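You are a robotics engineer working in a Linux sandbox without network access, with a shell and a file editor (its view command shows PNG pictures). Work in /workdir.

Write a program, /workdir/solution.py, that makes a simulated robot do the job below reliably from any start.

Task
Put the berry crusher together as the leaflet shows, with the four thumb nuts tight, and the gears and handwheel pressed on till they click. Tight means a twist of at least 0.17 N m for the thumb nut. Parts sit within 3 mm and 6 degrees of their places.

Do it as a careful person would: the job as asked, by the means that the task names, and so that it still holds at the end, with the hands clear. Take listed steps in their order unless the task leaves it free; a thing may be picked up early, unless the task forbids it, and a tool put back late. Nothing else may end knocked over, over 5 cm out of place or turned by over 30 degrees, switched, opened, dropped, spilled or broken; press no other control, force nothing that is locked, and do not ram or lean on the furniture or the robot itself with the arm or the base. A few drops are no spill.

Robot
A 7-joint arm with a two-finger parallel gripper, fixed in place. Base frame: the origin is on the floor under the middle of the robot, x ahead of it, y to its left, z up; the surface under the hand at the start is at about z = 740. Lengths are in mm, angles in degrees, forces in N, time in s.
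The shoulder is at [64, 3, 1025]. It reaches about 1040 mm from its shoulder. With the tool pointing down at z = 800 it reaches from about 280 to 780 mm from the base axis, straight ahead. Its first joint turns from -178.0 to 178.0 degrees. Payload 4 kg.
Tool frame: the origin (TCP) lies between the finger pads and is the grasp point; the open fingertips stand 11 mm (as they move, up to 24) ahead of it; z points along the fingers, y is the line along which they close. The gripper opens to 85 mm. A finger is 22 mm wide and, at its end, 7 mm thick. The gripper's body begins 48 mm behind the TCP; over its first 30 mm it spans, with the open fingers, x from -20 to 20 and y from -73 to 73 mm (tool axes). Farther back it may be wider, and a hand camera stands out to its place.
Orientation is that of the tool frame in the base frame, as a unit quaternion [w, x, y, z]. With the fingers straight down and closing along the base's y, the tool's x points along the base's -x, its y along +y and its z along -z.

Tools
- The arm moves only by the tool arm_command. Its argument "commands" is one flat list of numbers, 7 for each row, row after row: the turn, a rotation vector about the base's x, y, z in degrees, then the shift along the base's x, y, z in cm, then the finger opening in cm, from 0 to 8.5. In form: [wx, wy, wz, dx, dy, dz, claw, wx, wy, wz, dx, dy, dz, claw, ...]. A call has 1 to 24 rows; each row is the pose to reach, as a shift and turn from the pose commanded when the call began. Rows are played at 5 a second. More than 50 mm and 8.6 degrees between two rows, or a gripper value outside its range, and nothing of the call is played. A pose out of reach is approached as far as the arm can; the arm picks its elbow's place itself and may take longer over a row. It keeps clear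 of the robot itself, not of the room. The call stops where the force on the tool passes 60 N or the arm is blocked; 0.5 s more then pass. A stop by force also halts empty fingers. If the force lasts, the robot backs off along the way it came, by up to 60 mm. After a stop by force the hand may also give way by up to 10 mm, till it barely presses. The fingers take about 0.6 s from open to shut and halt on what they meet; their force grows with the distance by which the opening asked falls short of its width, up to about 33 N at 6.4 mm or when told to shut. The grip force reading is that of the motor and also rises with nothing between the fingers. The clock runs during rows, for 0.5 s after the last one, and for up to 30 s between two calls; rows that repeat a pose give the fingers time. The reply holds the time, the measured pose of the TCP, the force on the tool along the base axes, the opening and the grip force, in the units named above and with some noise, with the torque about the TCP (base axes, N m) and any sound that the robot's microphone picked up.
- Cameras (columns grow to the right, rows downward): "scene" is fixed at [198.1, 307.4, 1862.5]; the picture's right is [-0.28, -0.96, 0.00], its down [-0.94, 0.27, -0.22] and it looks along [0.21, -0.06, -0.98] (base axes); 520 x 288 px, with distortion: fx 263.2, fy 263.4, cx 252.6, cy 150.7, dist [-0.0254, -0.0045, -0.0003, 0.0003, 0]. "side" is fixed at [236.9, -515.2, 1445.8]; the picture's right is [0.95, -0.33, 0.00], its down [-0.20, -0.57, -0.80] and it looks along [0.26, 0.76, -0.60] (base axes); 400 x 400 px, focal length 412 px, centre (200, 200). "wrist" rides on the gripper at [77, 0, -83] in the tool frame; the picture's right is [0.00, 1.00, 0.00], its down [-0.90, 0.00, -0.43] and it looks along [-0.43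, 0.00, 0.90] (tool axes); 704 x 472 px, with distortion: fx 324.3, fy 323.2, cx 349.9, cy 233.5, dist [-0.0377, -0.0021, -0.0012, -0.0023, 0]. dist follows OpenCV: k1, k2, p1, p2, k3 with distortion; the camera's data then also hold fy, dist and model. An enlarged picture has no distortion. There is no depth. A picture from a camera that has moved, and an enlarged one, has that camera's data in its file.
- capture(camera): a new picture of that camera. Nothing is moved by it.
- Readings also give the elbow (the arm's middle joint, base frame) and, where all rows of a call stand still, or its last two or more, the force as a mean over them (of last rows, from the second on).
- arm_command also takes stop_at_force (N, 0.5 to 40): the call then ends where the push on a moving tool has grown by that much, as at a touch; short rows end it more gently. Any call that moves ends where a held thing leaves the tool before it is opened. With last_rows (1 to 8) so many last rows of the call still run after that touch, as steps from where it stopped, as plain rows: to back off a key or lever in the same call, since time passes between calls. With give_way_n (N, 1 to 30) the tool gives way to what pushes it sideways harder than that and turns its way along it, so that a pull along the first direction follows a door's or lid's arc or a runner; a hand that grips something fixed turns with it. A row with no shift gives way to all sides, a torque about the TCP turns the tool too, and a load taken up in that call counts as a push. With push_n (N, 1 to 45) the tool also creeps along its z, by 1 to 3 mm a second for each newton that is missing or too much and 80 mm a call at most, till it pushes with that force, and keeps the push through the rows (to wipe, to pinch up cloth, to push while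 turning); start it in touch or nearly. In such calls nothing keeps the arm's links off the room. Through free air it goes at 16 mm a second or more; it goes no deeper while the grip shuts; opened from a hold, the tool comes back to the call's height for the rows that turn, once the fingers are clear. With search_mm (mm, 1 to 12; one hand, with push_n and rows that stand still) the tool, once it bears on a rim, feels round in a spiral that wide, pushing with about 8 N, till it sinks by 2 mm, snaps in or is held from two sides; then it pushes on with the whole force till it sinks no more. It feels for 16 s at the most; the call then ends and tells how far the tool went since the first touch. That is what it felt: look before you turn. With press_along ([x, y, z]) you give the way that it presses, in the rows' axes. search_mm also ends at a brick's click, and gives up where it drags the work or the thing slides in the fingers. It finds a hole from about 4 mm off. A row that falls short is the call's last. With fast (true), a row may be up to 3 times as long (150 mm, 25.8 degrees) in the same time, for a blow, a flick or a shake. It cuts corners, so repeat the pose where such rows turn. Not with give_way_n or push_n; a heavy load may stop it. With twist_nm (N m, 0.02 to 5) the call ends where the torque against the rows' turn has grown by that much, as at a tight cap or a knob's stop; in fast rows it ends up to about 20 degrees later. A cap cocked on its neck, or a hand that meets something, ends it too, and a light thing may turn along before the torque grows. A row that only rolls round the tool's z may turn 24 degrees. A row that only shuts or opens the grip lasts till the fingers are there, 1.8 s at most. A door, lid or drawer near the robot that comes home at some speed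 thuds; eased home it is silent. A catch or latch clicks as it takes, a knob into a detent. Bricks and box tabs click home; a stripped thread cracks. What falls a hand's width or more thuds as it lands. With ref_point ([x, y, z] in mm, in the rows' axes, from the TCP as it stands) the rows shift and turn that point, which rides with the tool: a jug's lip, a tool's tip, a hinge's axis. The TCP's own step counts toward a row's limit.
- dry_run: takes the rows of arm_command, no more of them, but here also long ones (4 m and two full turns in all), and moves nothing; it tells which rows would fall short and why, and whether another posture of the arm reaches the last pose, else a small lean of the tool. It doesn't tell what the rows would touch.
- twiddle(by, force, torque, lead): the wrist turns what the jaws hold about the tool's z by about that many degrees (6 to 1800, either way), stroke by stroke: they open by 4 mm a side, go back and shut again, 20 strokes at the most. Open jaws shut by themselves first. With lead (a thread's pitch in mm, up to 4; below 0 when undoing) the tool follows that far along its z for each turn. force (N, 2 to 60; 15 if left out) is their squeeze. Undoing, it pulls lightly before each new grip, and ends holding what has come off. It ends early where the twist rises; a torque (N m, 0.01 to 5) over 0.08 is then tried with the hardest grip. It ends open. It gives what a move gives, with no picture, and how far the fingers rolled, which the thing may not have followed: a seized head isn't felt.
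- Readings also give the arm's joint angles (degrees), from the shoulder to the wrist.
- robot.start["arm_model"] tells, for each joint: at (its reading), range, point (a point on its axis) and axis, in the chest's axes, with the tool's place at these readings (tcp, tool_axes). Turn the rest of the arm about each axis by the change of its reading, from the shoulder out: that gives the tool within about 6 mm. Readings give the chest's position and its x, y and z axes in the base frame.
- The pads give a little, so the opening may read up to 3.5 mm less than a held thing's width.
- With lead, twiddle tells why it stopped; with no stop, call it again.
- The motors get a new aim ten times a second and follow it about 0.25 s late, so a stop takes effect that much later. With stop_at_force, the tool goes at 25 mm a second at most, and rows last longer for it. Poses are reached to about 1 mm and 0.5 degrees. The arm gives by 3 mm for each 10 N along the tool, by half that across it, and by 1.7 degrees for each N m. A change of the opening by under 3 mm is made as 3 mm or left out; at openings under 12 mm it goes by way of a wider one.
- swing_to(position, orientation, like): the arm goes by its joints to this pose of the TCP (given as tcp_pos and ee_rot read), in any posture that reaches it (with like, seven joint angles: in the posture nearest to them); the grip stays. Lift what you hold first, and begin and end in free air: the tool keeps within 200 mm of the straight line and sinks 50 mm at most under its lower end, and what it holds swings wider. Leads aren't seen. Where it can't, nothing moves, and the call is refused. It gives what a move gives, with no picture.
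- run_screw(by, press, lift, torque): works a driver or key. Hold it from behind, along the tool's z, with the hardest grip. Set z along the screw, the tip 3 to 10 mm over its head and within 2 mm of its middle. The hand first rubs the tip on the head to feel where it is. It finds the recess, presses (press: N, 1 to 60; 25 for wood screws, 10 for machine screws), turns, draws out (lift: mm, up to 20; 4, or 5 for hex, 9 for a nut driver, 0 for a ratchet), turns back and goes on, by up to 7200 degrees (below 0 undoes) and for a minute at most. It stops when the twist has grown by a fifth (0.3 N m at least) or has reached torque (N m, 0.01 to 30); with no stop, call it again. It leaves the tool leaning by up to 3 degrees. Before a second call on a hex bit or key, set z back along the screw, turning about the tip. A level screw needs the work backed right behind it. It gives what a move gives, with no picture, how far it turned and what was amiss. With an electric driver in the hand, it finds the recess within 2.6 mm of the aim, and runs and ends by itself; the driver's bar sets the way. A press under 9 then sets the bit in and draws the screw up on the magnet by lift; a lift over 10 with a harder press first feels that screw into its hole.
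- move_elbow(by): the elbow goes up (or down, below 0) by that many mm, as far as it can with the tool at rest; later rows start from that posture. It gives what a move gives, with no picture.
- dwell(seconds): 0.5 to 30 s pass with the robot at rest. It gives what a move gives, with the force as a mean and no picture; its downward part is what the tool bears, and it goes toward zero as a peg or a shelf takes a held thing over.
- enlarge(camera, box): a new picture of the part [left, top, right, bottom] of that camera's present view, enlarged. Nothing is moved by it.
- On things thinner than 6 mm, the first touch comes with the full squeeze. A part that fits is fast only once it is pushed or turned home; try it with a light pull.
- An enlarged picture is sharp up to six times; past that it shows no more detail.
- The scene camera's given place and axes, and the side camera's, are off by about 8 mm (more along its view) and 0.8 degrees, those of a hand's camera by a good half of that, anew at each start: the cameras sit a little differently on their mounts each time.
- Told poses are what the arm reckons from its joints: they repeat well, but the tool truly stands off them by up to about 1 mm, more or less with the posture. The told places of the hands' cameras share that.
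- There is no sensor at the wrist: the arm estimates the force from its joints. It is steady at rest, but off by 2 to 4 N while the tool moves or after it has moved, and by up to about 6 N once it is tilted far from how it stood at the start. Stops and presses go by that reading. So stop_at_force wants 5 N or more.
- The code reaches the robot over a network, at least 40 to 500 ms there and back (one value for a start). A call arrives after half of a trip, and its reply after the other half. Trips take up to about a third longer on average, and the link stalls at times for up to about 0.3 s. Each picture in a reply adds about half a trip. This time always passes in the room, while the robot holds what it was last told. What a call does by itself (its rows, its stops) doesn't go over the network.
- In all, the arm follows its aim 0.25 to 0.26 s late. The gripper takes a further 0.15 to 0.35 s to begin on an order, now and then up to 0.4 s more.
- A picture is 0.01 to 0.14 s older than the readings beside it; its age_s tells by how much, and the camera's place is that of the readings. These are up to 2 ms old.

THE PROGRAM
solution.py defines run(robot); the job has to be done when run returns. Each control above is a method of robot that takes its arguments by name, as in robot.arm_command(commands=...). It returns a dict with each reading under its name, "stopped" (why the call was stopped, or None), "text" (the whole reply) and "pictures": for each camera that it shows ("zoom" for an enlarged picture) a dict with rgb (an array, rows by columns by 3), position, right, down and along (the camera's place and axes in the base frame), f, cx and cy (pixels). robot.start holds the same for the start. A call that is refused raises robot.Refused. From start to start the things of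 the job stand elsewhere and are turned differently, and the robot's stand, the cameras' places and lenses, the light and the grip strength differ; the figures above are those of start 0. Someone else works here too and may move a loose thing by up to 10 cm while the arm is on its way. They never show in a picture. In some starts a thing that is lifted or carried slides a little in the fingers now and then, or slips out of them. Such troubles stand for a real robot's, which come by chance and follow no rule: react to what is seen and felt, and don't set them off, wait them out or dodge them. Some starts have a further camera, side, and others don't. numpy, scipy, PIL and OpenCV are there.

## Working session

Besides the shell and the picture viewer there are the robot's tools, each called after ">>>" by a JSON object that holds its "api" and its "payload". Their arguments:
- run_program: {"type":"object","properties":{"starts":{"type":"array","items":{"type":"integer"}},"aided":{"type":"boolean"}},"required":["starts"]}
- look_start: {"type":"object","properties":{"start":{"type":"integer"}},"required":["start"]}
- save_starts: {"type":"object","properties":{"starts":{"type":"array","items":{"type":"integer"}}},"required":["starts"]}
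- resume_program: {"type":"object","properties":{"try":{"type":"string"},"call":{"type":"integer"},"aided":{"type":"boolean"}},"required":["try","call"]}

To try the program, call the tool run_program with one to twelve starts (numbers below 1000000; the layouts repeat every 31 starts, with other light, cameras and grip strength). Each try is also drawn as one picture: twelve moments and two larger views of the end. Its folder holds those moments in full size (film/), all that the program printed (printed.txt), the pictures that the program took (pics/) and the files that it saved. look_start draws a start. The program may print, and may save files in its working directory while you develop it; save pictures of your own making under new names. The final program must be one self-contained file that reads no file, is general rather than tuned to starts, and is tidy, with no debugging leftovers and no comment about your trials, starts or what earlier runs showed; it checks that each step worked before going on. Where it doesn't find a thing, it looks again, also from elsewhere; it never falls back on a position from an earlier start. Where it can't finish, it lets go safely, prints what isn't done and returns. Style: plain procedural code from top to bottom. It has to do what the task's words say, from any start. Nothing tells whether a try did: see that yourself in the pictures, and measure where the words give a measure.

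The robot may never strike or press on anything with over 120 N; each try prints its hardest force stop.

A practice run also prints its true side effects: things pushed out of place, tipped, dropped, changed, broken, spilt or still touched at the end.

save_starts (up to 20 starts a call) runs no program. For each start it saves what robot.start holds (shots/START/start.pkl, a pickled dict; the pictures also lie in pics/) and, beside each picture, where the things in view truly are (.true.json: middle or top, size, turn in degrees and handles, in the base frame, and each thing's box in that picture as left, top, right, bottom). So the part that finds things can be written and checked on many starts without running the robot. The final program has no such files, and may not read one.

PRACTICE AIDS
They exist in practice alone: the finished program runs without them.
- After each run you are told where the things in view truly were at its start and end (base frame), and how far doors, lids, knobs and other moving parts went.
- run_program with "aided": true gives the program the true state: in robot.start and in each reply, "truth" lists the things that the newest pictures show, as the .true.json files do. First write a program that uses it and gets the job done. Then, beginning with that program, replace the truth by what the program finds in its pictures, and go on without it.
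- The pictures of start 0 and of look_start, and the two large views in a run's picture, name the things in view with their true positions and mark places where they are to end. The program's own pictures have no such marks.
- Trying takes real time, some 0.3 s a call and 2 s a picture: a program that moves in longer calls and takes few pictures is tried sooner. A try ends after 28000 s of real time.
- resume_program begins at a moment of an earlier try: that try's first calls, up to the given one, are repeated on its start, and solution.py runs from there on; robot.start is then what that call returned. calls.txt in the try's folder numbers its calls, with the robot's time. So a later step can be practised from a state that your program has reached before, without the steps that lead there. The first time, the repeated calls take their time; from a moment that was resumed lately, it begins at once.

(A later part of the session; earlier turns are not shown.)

>>> {"api": "run_program", "payload": {"starts": [0,1,2,3,4,5,6,7,8,9,10,12]}}

```text
start 0: the program ran to its end; ended at 65 s after 42 calls; force stops 0; side effects: none; picture: runs/007_start0/film.png
truly, at the start (base frame, mm): juice pan middle [533.0, 604.0, 760.0], turned -42.0 degrees; bronze bearing middle [369.0, 552.0, 753.0], turned 73.0 degrees; bronze bearing middle [358.0, 471.0, 753.0], turned -113.0 degrees; bronze bearing middle [302.0, 331.0, 753.0], turned 164.0 degrees; bronze bearing middle [246.0, 504.0, 753.0], turned 152.0 degrees; splash guard middle [114.0, 387.0, 764.0], turned -16.0 degrees; clamp bar middle [410.0, 116.0, 751.0], turned 47.0 degrees; splash guard middle [127.0, 431.0, 764.0], turned -16.0 degrees; clamp bar middle [438.0, 180.0, 751.0], turned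 -125.0 degrees; red roller middle [580.0, 13.0, 759.0], turned 34.0 degrees; blue roller middle [614.0, 126.0, 759.0], turned 40.0 degrees; hopper middle [335.0, 693.0, 784.0], turned -117.0 degrees; thumb nut middle [467.0, 21.0, 750.0], turned 47.0 degrees; thumb nut middle [288.0, 214.0, 750.0], turned 48.0 degrees; thumb nut middle [694.0, -99.0, 750.0], turned -7.0 degrees; thumb nut middle [558.0, -82.0, 750.0], turned -92.0 degrees
truly, at the end (base frame, mm): juice pan middle [533.0, 604.0, 760.0], turned -42.0 degrees; bronze bearing middle [369.0, 552.0, 753.0], turned 73.0 degrees; bronze bearing middle [358.0, 471.0, 753.0], turned -113.0 degrees; bronze bearing middle [302.0, 331.0, 753.0], turned 164.0 degrees; bronze bearing middle [246.0, 504.0, 753.0], turned 152.0 degrees; splash guard middle [114.0, 387.0, 764.0], turned -16.0 degrees; clamp bar middle [410.0, 116.0, 751.0], turned 47.0 degrees; splash guard middle [127.0, 431.0, 764.0], turned -16.0 degrees; clamp bar middle [438.0, 180.0, 751.0], turned -125.0 degrees; red roller middle [580.0, 13.0, 759.0], turned 34.0 degrees; blue roller middle [614.0, 126.0, 759.0], turned 40.0 degrees; hopper middle [335.0, 693.0, 784.0], turned -117.0 degrees; thumb nut middle [467.0, 21.0, 750.0], turned 47.0 degrees; thumb nut middle [288.0, 214.0, 750.0], turned 48.0 degrees; thumb nut middle [694.0, -99.0, 750.0], turned -7.0 degrees; thumb nut middle [558.0, -82.0, 750.0], turned -92.0 degrees

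start 1: the program ran to its end; ended at 68 s after 42 calls; force stops 0; side effects: none; picture: runs/007_start1/film.png
truly, at the start (base frame, mm): juice pan middle [442.0, 538.0, 760.0], turned -60.0 degrees; bronze bearing middle [459.0, 62.0, 753.0], turned -21.0 degrees; bronze bearing middle [304.0, 463.0, 753.0], turned -118.0 degrees; bronze bearing middle [175.0, 547.0, 753.0], turned 47.0 degrees; bronze bearing middle [271.0, 352.0, 753.0], turned 164.0 degrees; splash guard middle [140.0, 428.0, 764.0], turned -50.0 degrees; clamp bar middle [335.0, 212.0, 751.0], turned 33.0 degrees; splash guard middle [175.0, 457.0, 764.0], turned -50.0 degrees; clamp bar middle [426.0, 211.0, 751.0], turned 54.0 degrees; red roller middle [578.0, 64.0, 759.0], turned 51.0 degrees; blue roller middle [630.0, 106.0, 759.0], turned 46.0 degrees; hopper middle [273.0, 629.0, 784.0], turned 55.0 degrees; thumb nut middle [208.0, 309.0, 750.0], turned -62.0 degrees; thumb nut middle [431.0, 116.0, 750.0], turned -31.0 degrees; thumb nut middle [698.0, 249.0, 750.0], turned 107.0 degrees; thumb nut middle [860.0, 78.0, 750.0], turned -67.0 degrees
truly, at the end (base frame, mm): juice pan middle [442.0, 538.0, 760.0], turned -60.0 degrees; bronze bearing middle [459.0, 62.0, 753.0], turned -21.0 degrees; bronze bearing middle [304.0, 463.0, 753.0], turned -118.0 degrees; bronze bearing middle [175.0, 547.0, 753.0], turned 47.0 degrees; bronze bearing middle [271.0, 352.0, 753.0], turned 164.0 degrees; splash guard middle [140.0, 428.0, 764.0], turned -50.0 degrees; clamp bar middle [335.0, 212.0, 751.0], turned 33.0 degrees; splash guard middle [175.0, 457.0, 764.0], turned -50.0 degrees; clamp bar middle [426.0, 211.0, 751.0], turned 54.0 degrees; red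 roller middle [578.0, 64.0, 759.0], turned 51.0 degrees; blue roller middle [630.0, 106.0, 759.0], turned 46.0 degrees; hopper middle [273.0, 629.0, 784.0], turned 55.0 degrees; thumb nut middle [208.0, 309.0, 750.0], turned -62.0 degrees; thumb nut middle [431.0, 116.0, 750.0], turned -31.0 degrees; thumb nut middle [698.0, 249.0, 750.0], turned 107.0 degrees; thumb nut middle [860.0, 78.0, 750.0], turned -67.0 degrees

start 2: the program ran to its end; ended at 94 s after 42 calls; force stops 0; side effects: none; picture: runs/007_start2/film.png
truly, at the start (base frame, mm): juice pan middle [401.0, 425.0, 760.0], turned -34.0 degrees; bronze bearing middle [304.0, 296.0, 753.0], turned -154.0 degrees; bronze bearing middle [135.0, 345.0, 753.0], turned -101.0 degrees; bronze bearing middle [382.0, 99.0, 753.0], turned 117.0 degrees; bronze bearing middle [619.0, 531.0, 753.0], turned -164.0 degrees; splash guard middle [206.0, 400.0, 764.0], turned -7.0 degrees; clamp bar middle [392.0, 152.0, 751.0], turned 45.0 degrees; splash guard middle [212.0, 446.0, 764.0], turned -7.0 degrees; clamp bar middle [622.0, 395.0, 751.0], turned 17.0 degrees; red roller middle [584.0, 37.0, 759.0], turned 34.0 degrees; blue roller middle [665.0, 82.0, 759.0], turned 45.0 degrees; hopper middle [243.0, 660.0, 784.0], turned -133.0 degrees; thumb nut middle [396.0, 246.0, 750.0], turned -31.0 degrees; thumb nut middle [633.0, 203.0, 750.0], turned -107.0 degrees; thumb nut middle [543.0, -70.0, 750.0], turned -115.0 degrees; thumb nut middle [707.0, -45.0, 750.0], turned 166.0 degrees
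truly, at the end (base frame, mm): juice pan middle [401.0, 425.0, 760.0], turned -34.0 degrees; bronze bearing middle [304.0, 296.0, 753.0], turned -154.0 degrees; bronze bearing middle [135.0, 345.0, 753.0], turned -101.0 degrees; bronze bearing middle [382.0, 99.0, 753.0], turned 117.0 degrees; bronze bearing middle [619.0, 531.0, 753.0], turned -164.0 degrees; splash guard middle [206.0, 400.0, 764.0], turned -7.0 degrees; clamp bar middle [392.0, 152.0, 751.0], turned 45.0 degrees; splash guard middle [212.0, 446.0, 764.0], turned -7.0 degrees; clamp bar middle [622.0, 395.0, 751.0], turned 17.0 degrees; red roller middle [584.0, 37.0, 759.0], turned 34.0 degrees; blue roller middle [665.0, 82.0, 759.0], turned 45.0 degrees; hopper middle [243.0, 660.0, 784.0], turned -133.0 degrees; thumb nut middle [396.0, 246.0, 750.0], turned -31.0 degrees; thumb nut middle [633.0, 203.0, 750.0], turned -107.0 degrees; thumb nut middle [543.0, -70.0, 750.0], turned -115.0 degrees; thumb nut middle [707.0, -45.0, 750.0], turned 166.0 degrees

start 3: the program ran to its end; ended at 69 s after 42 calls; force stops 0; side effects: none; picture: runs/007_start3/film.png
truly, at the start (base frame, mm): juice pan middle [403.0, 633.0, 760.0], turned 54.0 degrees; bronze bearing middle [378.0, 269.0, 753.0], turned -109.0 degrees; bronze bearing middle [380.0, 509.0, 753.0], turned 4.0 degrees; bronze bearing middle [259.0, 381.0, 753.0], turned 40.0 degrees; bronze bearing middle [362.0, 148.0, 753.0], turned 35.0 degrees; splash guard middle [86.0, 453.0, 764.0], turned -58.0 degrees; clamp bar middle [270.0, 244.0, 751.0], turned 47.0 degrees; splash guard middle [125.0, 477.0, 764.0], turned -58.0 degrees; clamp bar middle [527.0, 485.0, 751.0], turned -145.0 degrees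; red roller middle [545.0, 45.0, 759.0], turned 50.0 degrees; blue roller middle [587.0, 127.0, 759.0], turned 38.0 degrees; hopper middle [160.0, 668.0, 784.0], turned 107.0 degrees; thumb nut middle [705.0, 189.0, 750.0], turned 39.0 degrees; thumb nut middle [621.0, 322.0, 750.0], turned 2.0 degrees; thumb nut middle [396.0, 192.0, 750.0], turned -32.0 degrees; thumb nut middle [475.0, 27.0, 750.0], turned -101.0 degrees
truly, at the end (base frame, mm): juice pan middle [403.0, 633.0, 760.0], turned 54.0 degrees; bronze bearing middle [378.0, 269.0, 753.0], turned -109.0 degrees; bronze bearing middle [380.0, 509.0, 753.0], turned 4.0 degrees; bronze bearing middle [259.0, 381.0, 753.0], turned 40.0 degrees; bronze bearing middle [362.0, 148.0, 753.0], turned 35.0 degrees; splash guard middle [86.0, 453.0, 764.0], turned -58.0 degrees; clamp bar middle [270.0, 244.0, 751.0], turned 47.0 degrees; splash guard middle [125.0, 477.0, 764.0], turned -58.0 degrees; clamp bar middle [527.0, 485.0, 751.0], turned -145.0 degrees; red roller middle [545.0, 45.0, 759.0], turned 50.0 degrees; blue roller middle [587.0, 127.0, 759.0], turned 38.0 degrees; hopper middle [160.0, 668.0, 784.0], turned 107.0 degrees; thumb nut middle [705.0, 189.0, 750.0], turned 39.0 degrees; thumb nut middle [621.0, 322.0, 750.0], turned 2.0 degrees; thumb nut middle [396.0, 192.0, 750.0], turned -32.0 degrees; thumb nut middle [475.0, 27.0, 750.0], turned -101.0 degrees

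start 4: the program ran to its end; ended at 75 s after 42 calls; force stops 0; side effects: none; picture: runs/007_start4/film.png
truly, at the start (base frame, mm): juice pan middle [494.0, 509.0, 760.0], turned 164.0 degrees; bronze bearing middle [71.0, 430.0, 753.0], turned -122.0 degrees; bronze bearing middle [351.0, 425.0, 753.0], turned -166.0 degrees; bronze bearing middle [350.0, 125.0, 753.0], turned -109.0 degrees; bronze bearing middle [105.0, 390.0, 753.0], turned -39.0 degrees; splash guard middle [281.0, 349.0, 764.0], turned -61.0 degrees; clamp bar middle [411.0, 132.0, 751.0], turned 46.0 degrees; splash guard middle [321.0, 371.0, 764.0], turned -61.0 degrees; clamp bar middle [449.0, 188.0, 751.0], turned 65.0 degrees; red roller middle [625.0, -26.0, 759.0], turned 30.0 degrees; blue roller middle [664.0, 63.0, 759.0], turned 50.0 degrees; hopper middle [300.0, 634.0, 784.0], turned -98.0 degrees; thumb nut middle [549.0, 138.0, 750.0], turned -173.0 degrees; thumb nut middle [513.0, -58.0, 750.0], turned 115.0 degrees; thumb nut middle [338.0, 244.0, 750.0], turned -26.0 degrees; thumb nut middle [625.0, -162.0, 750.0], turned 141.0 degrees
truly, at the end (base frame, mm): juice pan middle [494.0, 509.0, 760.0], turned 164.0 degrees; bronze bearing middle [71.0, 430.0, 753.0], turned -122.0 degrees; bronze bearing middle [351.0, 425.0, 753.0], turned -166.0 degrees; bronze bearing middle [350.0, 125.0, 753.0], turned -109.0 degrees; bronze bearing middle [105.0, 390.0, 753.0], turned -39.0 degrees; splash guard middle [281.0, 349.0, 764.0], turned -61.0 degrees; clamp bar middle [411.0, 132.0, 751.0], turned 46.0 degrees; splash guard middle [321.0, 371.0, 764.0], turned -61.0 degrees; clamp bar middle [449.0, 188.0, 751.0], turned 65.0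 degrees; red roller middle [625.0, -26.0, 759.0], turned 30.0 degrees; blue roller middle [664.0, 63.0, 759.0], turned 50.0 degrees; hopper middle [300.0, 634.0, 784.0], turned -98.0 degrees; thumb nut middle [549.0, 138.0, 750.0], turned -173.0 degrees; thumb nut middle [513.0, -58.0, 750.0], turned 115.0 degrees; thumb nut middle [338.0, 244.0, 750.0], turned -26.0 degrees; thumb nut middle [625.0, -162.0, 750.0], turned 141.0 degrees

start 5: the program ran to its end; ended at 73 s after 42 calls; force stops 0; side effects: none; picture: runs/007_start5/film.png
truly, at the start (base frame, mm): juice pan middle [322.0, 496.0, 760.0], turned -55.0 degrees; bronze bearing middle [441.0, 182.0, 753.0], turned -159.0 degrees; bronze bearing middle [225.0, 365.0, 753.0], turned 29.0 degrees; bronze bearing middle [248.0, 302.0, 753.0], turned 8.0 degrees; bronze bearing middle [449.0, 576.0, 753.0], turned -137.0 degrees; splash guard middle [155.0, 431.0, 764.0], turned -37.0 degrees; clamp bar middle [299.0, 197.0, 751.0], turned 52.0 degrees; splash guard middle [183.0, 468.0, 764.0], turned -37.0 degrees; clamp bar middle [366.0, 281.0, 751.0], turned 43.0 degrees; red roller middle [580.0, 64.0, 759.0], turned 48.0 degrees; blue roller middle [603.0, 137.0, 759.0], turned 47.0 degrees; hopper middle [194.0, 667.0, 784.0], turned 12.0 degrees; thumb nut middle [608.0, 313.0, 750.0], turned 3.0 degrees; thumb nut middle [501.0, 58.0, 750.0], turned 94.0 degrees; thumb nut middle [554.0, 268.0, 750.0], turned -60.0 degrees; thumb nut middle [450.0, 36.0, 750.0], turned -15.0 degrees
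truly, at the end (base frame, mm): juice pan middle [322.0, 496.0, 760.0], turned -55.0 degrees; bronze bearing middle [441.0, 182.0, 753.0], turned -159.0 degrees; bronze bearing middle [225.0, 365.0, 753.0], turned 29.0 degrees; bronze bearing middle [248.0, 302.0, 753.0], turned 8.0 degrees; bronze bearing middle [449.0, 576.0, 753.0], turned -137.0 degrees; splash guard middle [155.0, 431.0, 764.0], turned -37.0 degrees; clamp bar middle [299.0, 197.0, 751.0], turned 52.0 degrees; splash guard middle [183.0, 468.0, 764.0], turned -37.0 degrees; clamp bar middle [366.0, 281.0, 751.0], turned 43.0 degrees; red roller middle [580.0, 64.0, 759.0], turned 48.0 degrees; blue roller middle [603.0, 137.0, 759.0], turned 47.0 degrees; hopper middle [194.0, 667.0, 784.0], turned 12.0 degrees; thumb nut middle [608.0, 313.0, 750.0], turned 3.0 degrees; thumb nut middle [501.0, 58.0, 750.0], turned 94.0 degrees; thumb nut middle [554.0, 268.0, 750.0], turned -60.0 degrees; thumb nut middle [450.0, 36.0, 750.0], turned -15.0 degrees

start 6: the program ran to its end; ended at 65 s after 41 calls; force stops 0; side effects: none; picture: runs/007_start6/film.png
truly, at the start (base frame, mm): juice pan middle [746.0, 258.0, 760.0], turned -11.0 degrees; bronze bearing middle [689.0, 404.0, 753.0], turned 11.0 degrees; bronze bearing middle [439.0, 191.0, 753.0], turned 119.0 degrees; bronze bearing middle [600.0, 447.0, 753.0], turned -138.0 degrees; bronze bearing middle [596.0, 370.0, 753.0], turned -72.0 degrees; splash guard middle [366.0, 561.0, 764.0], turned -63.0 degrees; clamp bar middle [436.0, 425.0, 751.0], turned -77.0 degrees; splash guard middle [407.0, 582.0, 764.0], turned -63.0 degrees; clamp bar middle [363.0, 33.0, 751.0], turned 164.0 degrees; red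 roller middle [445.0, -64.0, 759.0], turned -4.0 degrees; blue roller middle [526.0, -32.0, 759.0], turned 0.0 degrees; hopper middle [694.0, 654.0, 784.0], turned -56.0 degrees; thumb nut middle [628.0, -205.0, 750.0], turned -117.0 degrees; thumb nut middle [369.0, 284.0, 750.0], turned 151.0 degrees; thumb nut middle [479.0, 107.0, 750.0], turned -31.0 degrees; thumb nut middle [423.0, 288.0, 750.0], turned -24.0 degrees
truly, at the end (base frame, mm): juice pan middle [746.0, 258.0, 760.0], turned -11.0 degrees; bronze bearing middle [689.0, 404.0, 753.0], turned 11.0 degrees; bronze bearing middle [439.0, 191.0, 753.0], turned 119.0 degrees; bronze bearing middle [600.0, 447.0, 753.0], turned -138.0 degrees; bronze bearing middle [596.0, 370.0, 753.0], turned -72.0 degrees; splash guard middle [366.0, 561.0, 764.0], turned -63.0 degrees; clamp bar middle [436.0, 425.0, 751.0], turned -77.0 degrees; splash guard middle [407.0, 582.0, 764.0], turned -63.0 degrees; clamp bar middle [363.0, 33.0, 751.0], turned 164.0 degrees; red roller middle [445.0, -64.0, 759.0], turned -4.0 degrees; blue roller middle [526.0, -32.0, 759.0], turned 0.0 degrees; hopper middle [694.0, 654.0, 784.0], turned -56.0 degrees; thumb nut middle [628.0, -205.0, 750.0], turned -117.0 degrees; thumb nut middle [369.0, 284.0, 750.0], turned 151.0 degrees; thumb nut middle [479.0, 107.0, 750.0], turned -31.0 degrees; thumb nut middle [423.0, 288.0, 750.0], turned -24.0 degrees

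start 7: the program ran to its end; ended at 69 s after 41 calls; force stops 0; side effects: none; picture: runs/007_start7/film.png
truly, at the start (base frame, mm): juice pan middle [764.0, 333.0, 760.0], turned 76.0 degrees; bronze bearing middle [503.0, 307.0, 753.0], turned -43.0 degrees; bronze bearing middle [399.0, 512.0, 753.0], turned -25.0 degrees; bronze bearing middle [477.0, 48.0, 753.0], turned 62.0 degrees; bronze bearing middle [397.0, 422.0, 753.0], turned -174.0 degrees; splash guard middle [471.0, 455.0, 764.0], turned -117.0 degrees; clamp bar middle [434.0, 173.0, 751.0], turned 0.0 degrees; splash guard middle [512.0, 435.0, 764.0], turned -117.0 degrees; clamp bar middle [504.0, 195.0, 751.0], turned -15.0 degrees; red roller middle [500.0, -88.0, 759.0], turned -2.0 degrees; blue roller middle [570.0, -78.0, 759.0], turned 5.0 degrees; hopper middle [684.0, 507.0, 784.0], turned -173.0 degrees; thumb nut middle [369.0, 246.0, 750.0], turned 146.0 degrees; thumb nut middle [422.0, -82.0, 750.0], turned 65.0 degrees; thumb nut middle [399.0, 312.0, 750.0], turned 10.0 degrees; thumb nut middle [419.0, 10.0, 750.0], turned -127.0 degrees
truly, at the end (base frame, mm): juice pan middle [764.0, 333.0, 760.0], turned 76.0 degrees; bronze bearing middle [503.0, 307.0, 753.0], turned -43.0 degrees; bronze bearing middle [399.0, 512.0, 753.0], turned -25.0 degrees; bronze bearing middle [477.0, 48.0, 753.0], turned 62.0 degrees; bronze bearing middle [397.0, 422.0, 753.0], turned -174.0 degrees; splash guard middle [471.0, 455.0, 764.0], turned -117.0 degrees; clamp bar middle [434.0, 173.0, 751.0], turned 0.0 degrees; splash guard middle [512.0, 435.0, 764.0], turned -117.0 degrees; clamp bar middle [504.0, 195.0, 751.0], turned -15.0 degrees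; red roller middle [500.0, -88.0, 759.0], turned -2.0 degrees; blue roller middle [570.0, -78.0, 759.0], turned 5.0 degrees; hopper middle [684.0, 507.0, 784.0], turned -173.0 degrees; thumb nut middle [369.0, 246.0, 750.0], turned 146.0 degrees; thumb nut middle [422.0, -82.0, 750.0], turned 65.0 degrees; thumb nut middle [399.0, 312.0, 750.0], turned 10.0 degrees; thumb nut middle [419.0, 10.0, 750.0], turned -127.0 degrees

start 8: the program ran to its end; ended at 83 s after 41 calls; force stops 0; side effects: none; picture: runs/007_start8/film.png
truly, at the start (base frame, mm): juice pan middle [632.0, 509.0, 760.0], turned -51.0 degrees; bronze bearing middle [272.0, 209.0, 753.0], turned 102.0 degrees; bronze bearing middle [196.0, 321.0, 753.0], turned 11.0 degrees; bronze bearing middle [298.0, 393.0, 753.0], turned -151.0 degrees; bronze bearing middle [434.0, 99.0, 753.0], turned 46.0 degrees; splash guard middle [155.0, 436.0, 764.0], turned -24.0 degrees; clamp bar middle [345.0, 214.0, 751.0], turned 49.0 degrees; splash guard middle [174.0, 478.0, 764.0], turned -24.0 degrees; clamp bar middle [389.0, 257.0, 751.0], turned 41.0 degrees; red roller middle [538.0, 97.0, 759.0], turned 37.0 degrees; blue roller middle [613.0, 131.0, 759.0], turned 47.0 degrees; hopper middle [260.0, 600.0, 784.0], turned -100.0 degrees; thumb nut middle [491.0, 29.0, 750.0], turned -56.0 degrees; thumb nut middle [637.0, -133.0, 750.0], turned 57.0 degrees; thumb nut middle [688.0, 134.0, 750.0], turned 123.0 degrees; thumb nut middle [534.0, -10.0, 750.0], turned -30.0 degrees
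truly, at the end (base frame, mm): juice pan middle [632.0, 509.0, 760.0], turned -51.0 degrees; bronze bearing middle [272.0, 209.0, 753.0], turned 102.0 degrees; bronze bearing middle [196.0, 321.0, 753.0], turned 11.0 degrees; bronze bearing middle [298.0, 393.0, 753.0], turned -151.0 degrees; bronze bearing middle [434.0, 99.0, 753.0], turned 46.0 degrees; splash guard middle [155.0, 436.0, 764.0], turned -24.0 degrees; clamp bar middle [345.0, 214.0, 751.0], turned 49.0 degrees; splash guard middle [174.0, 478.0, 764.0], turned -24.0 degrees; clamp bar middle [389.0, 257.0, 751.0], turned 41.0 degrees; red roller middle [538.0, 97.0, 759.0], turned 37.0 degrees; blue roller middle [613.0, 131.0, 759.0], turned 47.0 degrees; hopper middle [260.0, 600.0, 784.0], turned -100.0 degrees; thumb nut middle [491.0, 29.0, 750.0], turned -56.0 degrees; thumb nut middle [637.0, -133.0, 750.0], turned 57.0 degrees; thumb nut middle [688.0, 134.0, 750.0], turned 123.0 degrees; thumb nut middle [534.0, -10.0, 750.0], turned -30.0 degrees

start 9: the program ran to its end; ended at 62 s after 41 calls; force stops 0; side effects: none; picture: runs/007_start9/film.png
truly, at the start (base frame, mm): juice pan middle [617.0, 529.0, 760.0], turned -52.0 degrees; bronze bearing middle [278.0, 434.0, 753.0], turned -144.0 degrees; bronze bearing middle [344.0, 156.0, 753.0], turned 126.0 degrees; bronze bearing middle [351.0, 387.0, 753.0], turned 24.0 degrees; bronze bearing middle [379.0, 235.0, 753.0], turned 86.0 degrees; splash guard middle [156.0, 515.0, 764.0], turned -80.0 degrees; clamp bar middle [252.0, 312.0, 751.0], turned -113.0 degrees; splash guard middle [201.0, 523.0, 764.0], turned -80.0 degrees; clamp bar middle [443.0, 22.0, 751.0], turned 50.0 degrees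; red roller middle [576.0, 64.0, 759.0], turned 53.0 degrees; blue roller middle [605.0, 143.0, 759.0], turned 51.0 degrees; hopper middle [271.0, 683.0, 784.0], turned -126.0 degrees; thumb nut middle [440.0, 167.0, 750.0], turned -53.0 degrees; thumb nut middle [607.0, -118.0, 750.0], turned -125.0 degrees; thumb nut middle [597.0, -37.0, 750.0], turned 135.0 degrees; thumb nut middle [539.0, 0.0, 750.0], turned 86.0 degrees
truly, at the end (base frame, mm): juice pan middle [617.0, 529.0, 760.0], turned -52.0 degrees; bronze bearing middle [278.0, 434.0, 753.0], turned -144.0 degrees; bronze bearing middle [344.0, 156.0, 753.0], turned 126.0 degrees; bronze bearing middle [351.0, 387.0, 753.0], turned 24.0 degrees; bronze bearing middle [379.0, 235.0, 753.0], turned 86.0 degrees; splash guard middle [156.0, 515.0, 764.0], turned -80.0 degrees; clamp bar middle [252.0, 312.0, 751.0], turned -113.0 degrees; splash guard middle [201.0, 523.0, 764.0], turned -80.0 degrees; clamp bar middle [443.0, 22.0, 751.0], turned 50.0 degrees; red roller middle [576.0, 64.0, 759.0], turned 53.0 degrees; blue roller middle [605.0, 143.0, 759.0], turned 51.0 degrees; hopper middle [271.0, 683.0, 784.0], turned -126.0 degrees; thumb nut middle [440.0, 167.0, 750.0], turned -53.0 degrees; thumb nut middle [607.0, -118.0, 750.0], turned -125.0 degrees; thumb nut middle [597.0, -37.0, 750.0], turned 135.0 degrees; thumb nut middle [539.0, 0.0, 750.0], turned 86.0 degrees

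start 10: the program ran to its end; ended at 79 s after 41 calls; force stops 0; side effects: none; picture: runs/007_start10/film.png
truly, at the start (base frame, mm): juice pan middle [332.0, 604.0, 760.0], turned -99.0 degrees; bronze bearing middle [423.0, 210.0, 753.0], turned -148.0 degrees; bronze bearing middle [44.0, 452.0, 753.0], turned -125.0 degrees; bronze bearing middle [190.0, 379.0, 753.0], turned -41.0 degrees; bronze bearing middle [97.0, 406.0, 753.0], turned -81.0 degrees; splash guard middle [80.0, 629.0, 764.0], turned -51.0 degrees; clamp bar middle [267.0, 287.0, 751.0], turned -140.0 degrees; splash guard middle [115.0, 658.0, 764.0], turned -51.0 degrees; clamp bar middle [340.0, 291.0, 751.0], turned -126.0 degrees; red roller middle [532.0, 75.0, 759.0], turned 36.0 degrees; blue roller middle [565.0, 168.0, 759.0], turned 54.0 degrees; hopper middle [196.0, 769.0, 784.0], turned -117.0 degrees; thumb nut middle [268.0, 215.0, 750.0], turned -79.0 degrees; thumb nut middle [597.0, 359.0, 750.0], turned -146.0 degrees; thumb nut middle [343.0, 186.0, 750.0], turned 177.0 degrees; thumb nut middle [474.0, 33.0, 750.0], turned -108.0 degrees
truly, at the end (base frame, mm): juice pan middle [332.0, 604.0, 760.0], turned -99.0 degrees; bronze bearing middle [423.0, 210.0, 753.0], turned -148.0 degrees; bronze bearing middle [44.0, 452.0, 753.0], turned -125.0 degrees; bronze bearing middle [190.0, 379.0, 753.0], turned -41.0 degrees; bronze bearing middle [97.0, 406.0, 753.0], turned -81.0 degrees; splash guard middle [80.0, 629.0, 764.0], turned -51.0 degrees; clamp bar middle [267.0, 287.0, 751.0], turned -140.0 degrees; splash guard middle [115.0, 658.0, 764.0], turned -51.0 degrees; clamp bar middle [340.0, 291.0, 751.0], turned -126.0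 degrees; red roller middle [532.0, 75.0, 759.0], turned 36.0 degrees; blue roller middle [565.0, 168.0, 759.0], turned 54.0 degrees; hopper middle [196.0, 769.0, 784.0], turned -117.0 degrees; thumb nut middle [268.0, 215.0, 750.0], turned -79.0 degrees; thumb nut middle [597.0, 359.0, 750.0], turned -146.0 degrees; thumb nut middle [343.0, 186.0, 750.0], turned 177.0 degrees; thumb nut middle [474.0, 33.0, 750.0], turned -108.0 degrees

start 12: the program ran to its end; ended at 65 s after 41 calls; force stops 0; side effects: none; picture: runs/007_start12/film.png
truly, at the start (base frame, mm): juice pan middle [299.0, 462.0, 760.0], turned -60.0 degrees; bronze bearing middle [550.0, 587.0, 753.0], turned -119.0 degrees; bronze bearing middle [54.0, 410.0, 753.0], turned -4.0 degrees; bronze bearing middle [289.0, 238.0, 753.0], turned 30.0 degrees; bronze bearing middle [330.0, 199.0, 753.0], turned 24.0 degrees; splash guard middle [99.0, 504.0, 764.0], turned -42.0 degrees; clamp bar middle [178.0, 299.0, 751.0], turned -113.0 degrees; splash guard middle [130.0, 538.0, 764.0], turned -42.0 degrees; clamp bar middle [507.0, 504.0, 751.0], turned 65.0 degrees; red roller middle [502.0, 63.0, 759.0], turned 59.0 degrees; blue roller middle [557.0, 151.0, 759.0], turned 59.0 degrees; hopper middle [215.0, 673.0, 784.0], turned -166.0 degrees; thumb nut middle [586.0, -113.0, 750.0], turned 10.0 degrees; thumb nut middle [579.0, -48.0, 750.0], turned -39.0 degrees; thumb nut middle [363.0, 264.0, 750.0], turned -164.0 degrees; thumb nut middle [669.0, 26.0, 750.0], turned -103.0 degrees
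truly, at the end (base frame, mm): juice pan middle [299.0, 462.0, 760.0], turned -60.0 degrees; bronze bearing middle [550.0, 587.0, 753.0], turned -119.0 degrees; bronze bearing middle [54.0, 410.0, 753.0], turned -4.0 degrees; bronze bearing middle [289.0, 238.0, 753.0], turned 30.0 degrees; bronze bearing middle [330.0, 199.0, 753.0], turned 24.0 degrees; splash guard middle [99.0, 504.0, 764.0], turned -42.0 degrees; clamp bar middle [178.0, 299.0, 751.0], turned -113.0 degrees; splash guard middle [130.0, 538.0, 764.0], turned -42.0 degrees; clamp bar middle [507.0, 504.0, 751.0], turned 65.0 degrees; red roller middle [502.0, 63.0, 759.0], turned 59.0 degrees; blue roller middle [557.0, 151.0, 759.0], turned 59.0 degrees; hopper middle [215.0, 673.0, 784.0], turned -166.0 degrees; thumb nut middle [586.0, -113.0, 750.0], turned 10.0 degrees; thumb nut middle [579.0, -48.0, 750.0], turned -39.0 degrees; thumb nut middle [363.0, 264.0, 750.0], turned -164.0 degrees; thumb nut middle [669.0, 26.0, 750.0], turned -103.0 degrees
```

```bash
cd /workdir/runs; for d in 00[7-9]* 01*; do echo $d; grep -v view $d/log.txt; done
```

```text
007_start0
frame [487.39, 317.87, 740.27] -45.09 mount [1.5, 0.23, -3.37] [-0.45, 0.07, -0.27] [71.2, 34.2, 56.0, 87.6, -32.9, 66.9, -122.8] 37.99
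survey [10, 11, 12, 13, 14, 15, 16, 17, 18, 19] [103.8, 39.1, -19.1, 43.4, 12.1, 99.0, 83.7] 80.61
007_start1
frame [486.49, 318.34, 740.12] -44.93 mount [2.79, 1.29, 5.82] [0.24, -0.28, 0.13] [70.6, 32.6, 53.6, 87.4, -30.6, 66.3, -124.5] 37.19
survey [10, 11, 12, 13, 14, 15, 16, 17, 18, 19] [104.2, 38.8, -19.9, 42.7, 12.7, 100.0, 83.6] 77.59
007_start10
frame [415.21, 389.06, 740.76] -44.65 mount [1.57, 1.82, -0.24] [-0.04, 0.04, -0.23] [89.9, 41.5, 74.6, 88.8, -45.2, 74.4, -112.8] 49.64
survey [10, 11, 12, 13, 14, 15, 16, 17, 18, 19] [108.7, 41.9, -39.2, 42.7, 25.7, 101.4, 77.4] 96.61
007_start12
frame [452.49, 352.75, 740.28] -45.14 mount [0.91, 3.57, -0.07] [-0.02, -0.23, 0.24] [67.9, 28.8, 38.9, 88.3, -21.5, 62.0, -131.7] 34.51
survey [10, 11, 12, 13, 14, 15, 16, 17, 18, 19] [106.2, 40.3, -28.9, 43.0, 18.4, 100.0, 81.0] 71.71
007_start2
frame [523.52, 282.91, 740.37] -44.98 mount [0.76, 6.55, 5.22] [0.49, 0.3, 0.19] [64.5, 34.5, 53.7, 84.9, -31.8, 67.8, -124.1] 49.31
survey [10, 11, 12, 13, 14, 15, 16, 17, 18, 19] [101.4, 38.5, -13.7, 42.8, 8.6, 99.4, 85.8] 98.13
007_start3
frame [452.51, 353.2, 739.72] -45.16 mount [3.7, 8.43, 3.16] [0.06, 0.1, -0.16] [77.8, 32.9, 55.4, 88.5, -31.6, 66.1, -123.2] 41.19
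survey [10, 11, 12, 13, 14, 15, 16, 17, 18, 19] [105.9, 40.1, -30.5, 43.6, 19.6, 99.9, 80.3] 86.67
007_start4
frame [522.92, 283.17, 740.3] -44.97 mount [-2.91, -2.88, -5.27] [0.03, -0.04, -0.19] [63.8, 35.9, 55.0, 84.6, -33.5, 67.9, -123.4] 50.46
survey [10, 11, 12, 13, 14, 15, 16, 17, 18, 19] [100.7, 39.3, -12.7, 42.3, 8.3, 99.0, 85.9] 94.47
007_start5
frame [452.68, 353.57, 739.94] -45.12 mount [-1.55, 1.06, -4.08] [0.11, -0.1, -0.0] [75.3, 33.4, 53.7, 87.8, -31.3, 65.9, -124.0] 38.87
survey [10, 11, 12, 13, 14, 15, 16, 17, 18, 19] [106.3, 40.5, -28.0, 43.0, 18.3, 99.4, 81.0] 85.33
007_start6
frame [569.59, 230.33, 740.39] -89.74 mount [1.35, -0.77, -8.77] [0.51, 0.14, 0.11] [56.4, 38.2, 57.2, 82.9, -36.3, 69.2, -121.8] 45.03
survey [10, 11, 12, 13, 14, 15, 16, 17, 18, 19] [93.5, 38.4, -12.5, 44.7, 7.9, 97.7, 85.8] 87.52
007_start7
frame [619.69, 179.71, 740.33] -89.76 mount [-1.06, -0.89, 5.98] [-0.1, 0.6, 0.19] [45.2, 39.0, 49.9, 74.6, -32.3, 72.0, -126.9] 43.38
survey [10, 11, 12, 13, 14, 15, 16, 17, 18, 19] [87.3, 39.3, -14.1, 40.7, 9.0, 100.9, 85.7] 86.06
007_start8
frame [487.49, 317.27, 739.65] -45.21 mount [1.57, 0.77, 5.4] [0.2, 0.19, 0.45] [71.1, 32.9, 55.0, 87.5, -31.2, 66.8, -123.9] 41.31
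survey [10, 11, 12, 13, 14, 15, 16, 17, 18, 19] [104.4, 39.0, -18.4, 42.3, 11.5, 100.0, 84.3] 91.63
007_start9
frame [488.37, 318.62, 740.18] -45.01 mount [0.24, -2.12, -4.78] [-0.16, -0.47, 0.05] [65.7, 31.7, 46.1, 86.8, -26.5, 63.9, -128.1] 33.52
survey [10, 11, 12, 13, 14, 15, 16, 17, 18, 19] [103.2, 39.3, -20.0, 43.5, 12.7, 98.8, 83.6] 72.9
01*grep: 01*/log.txt: No such file or directory
```

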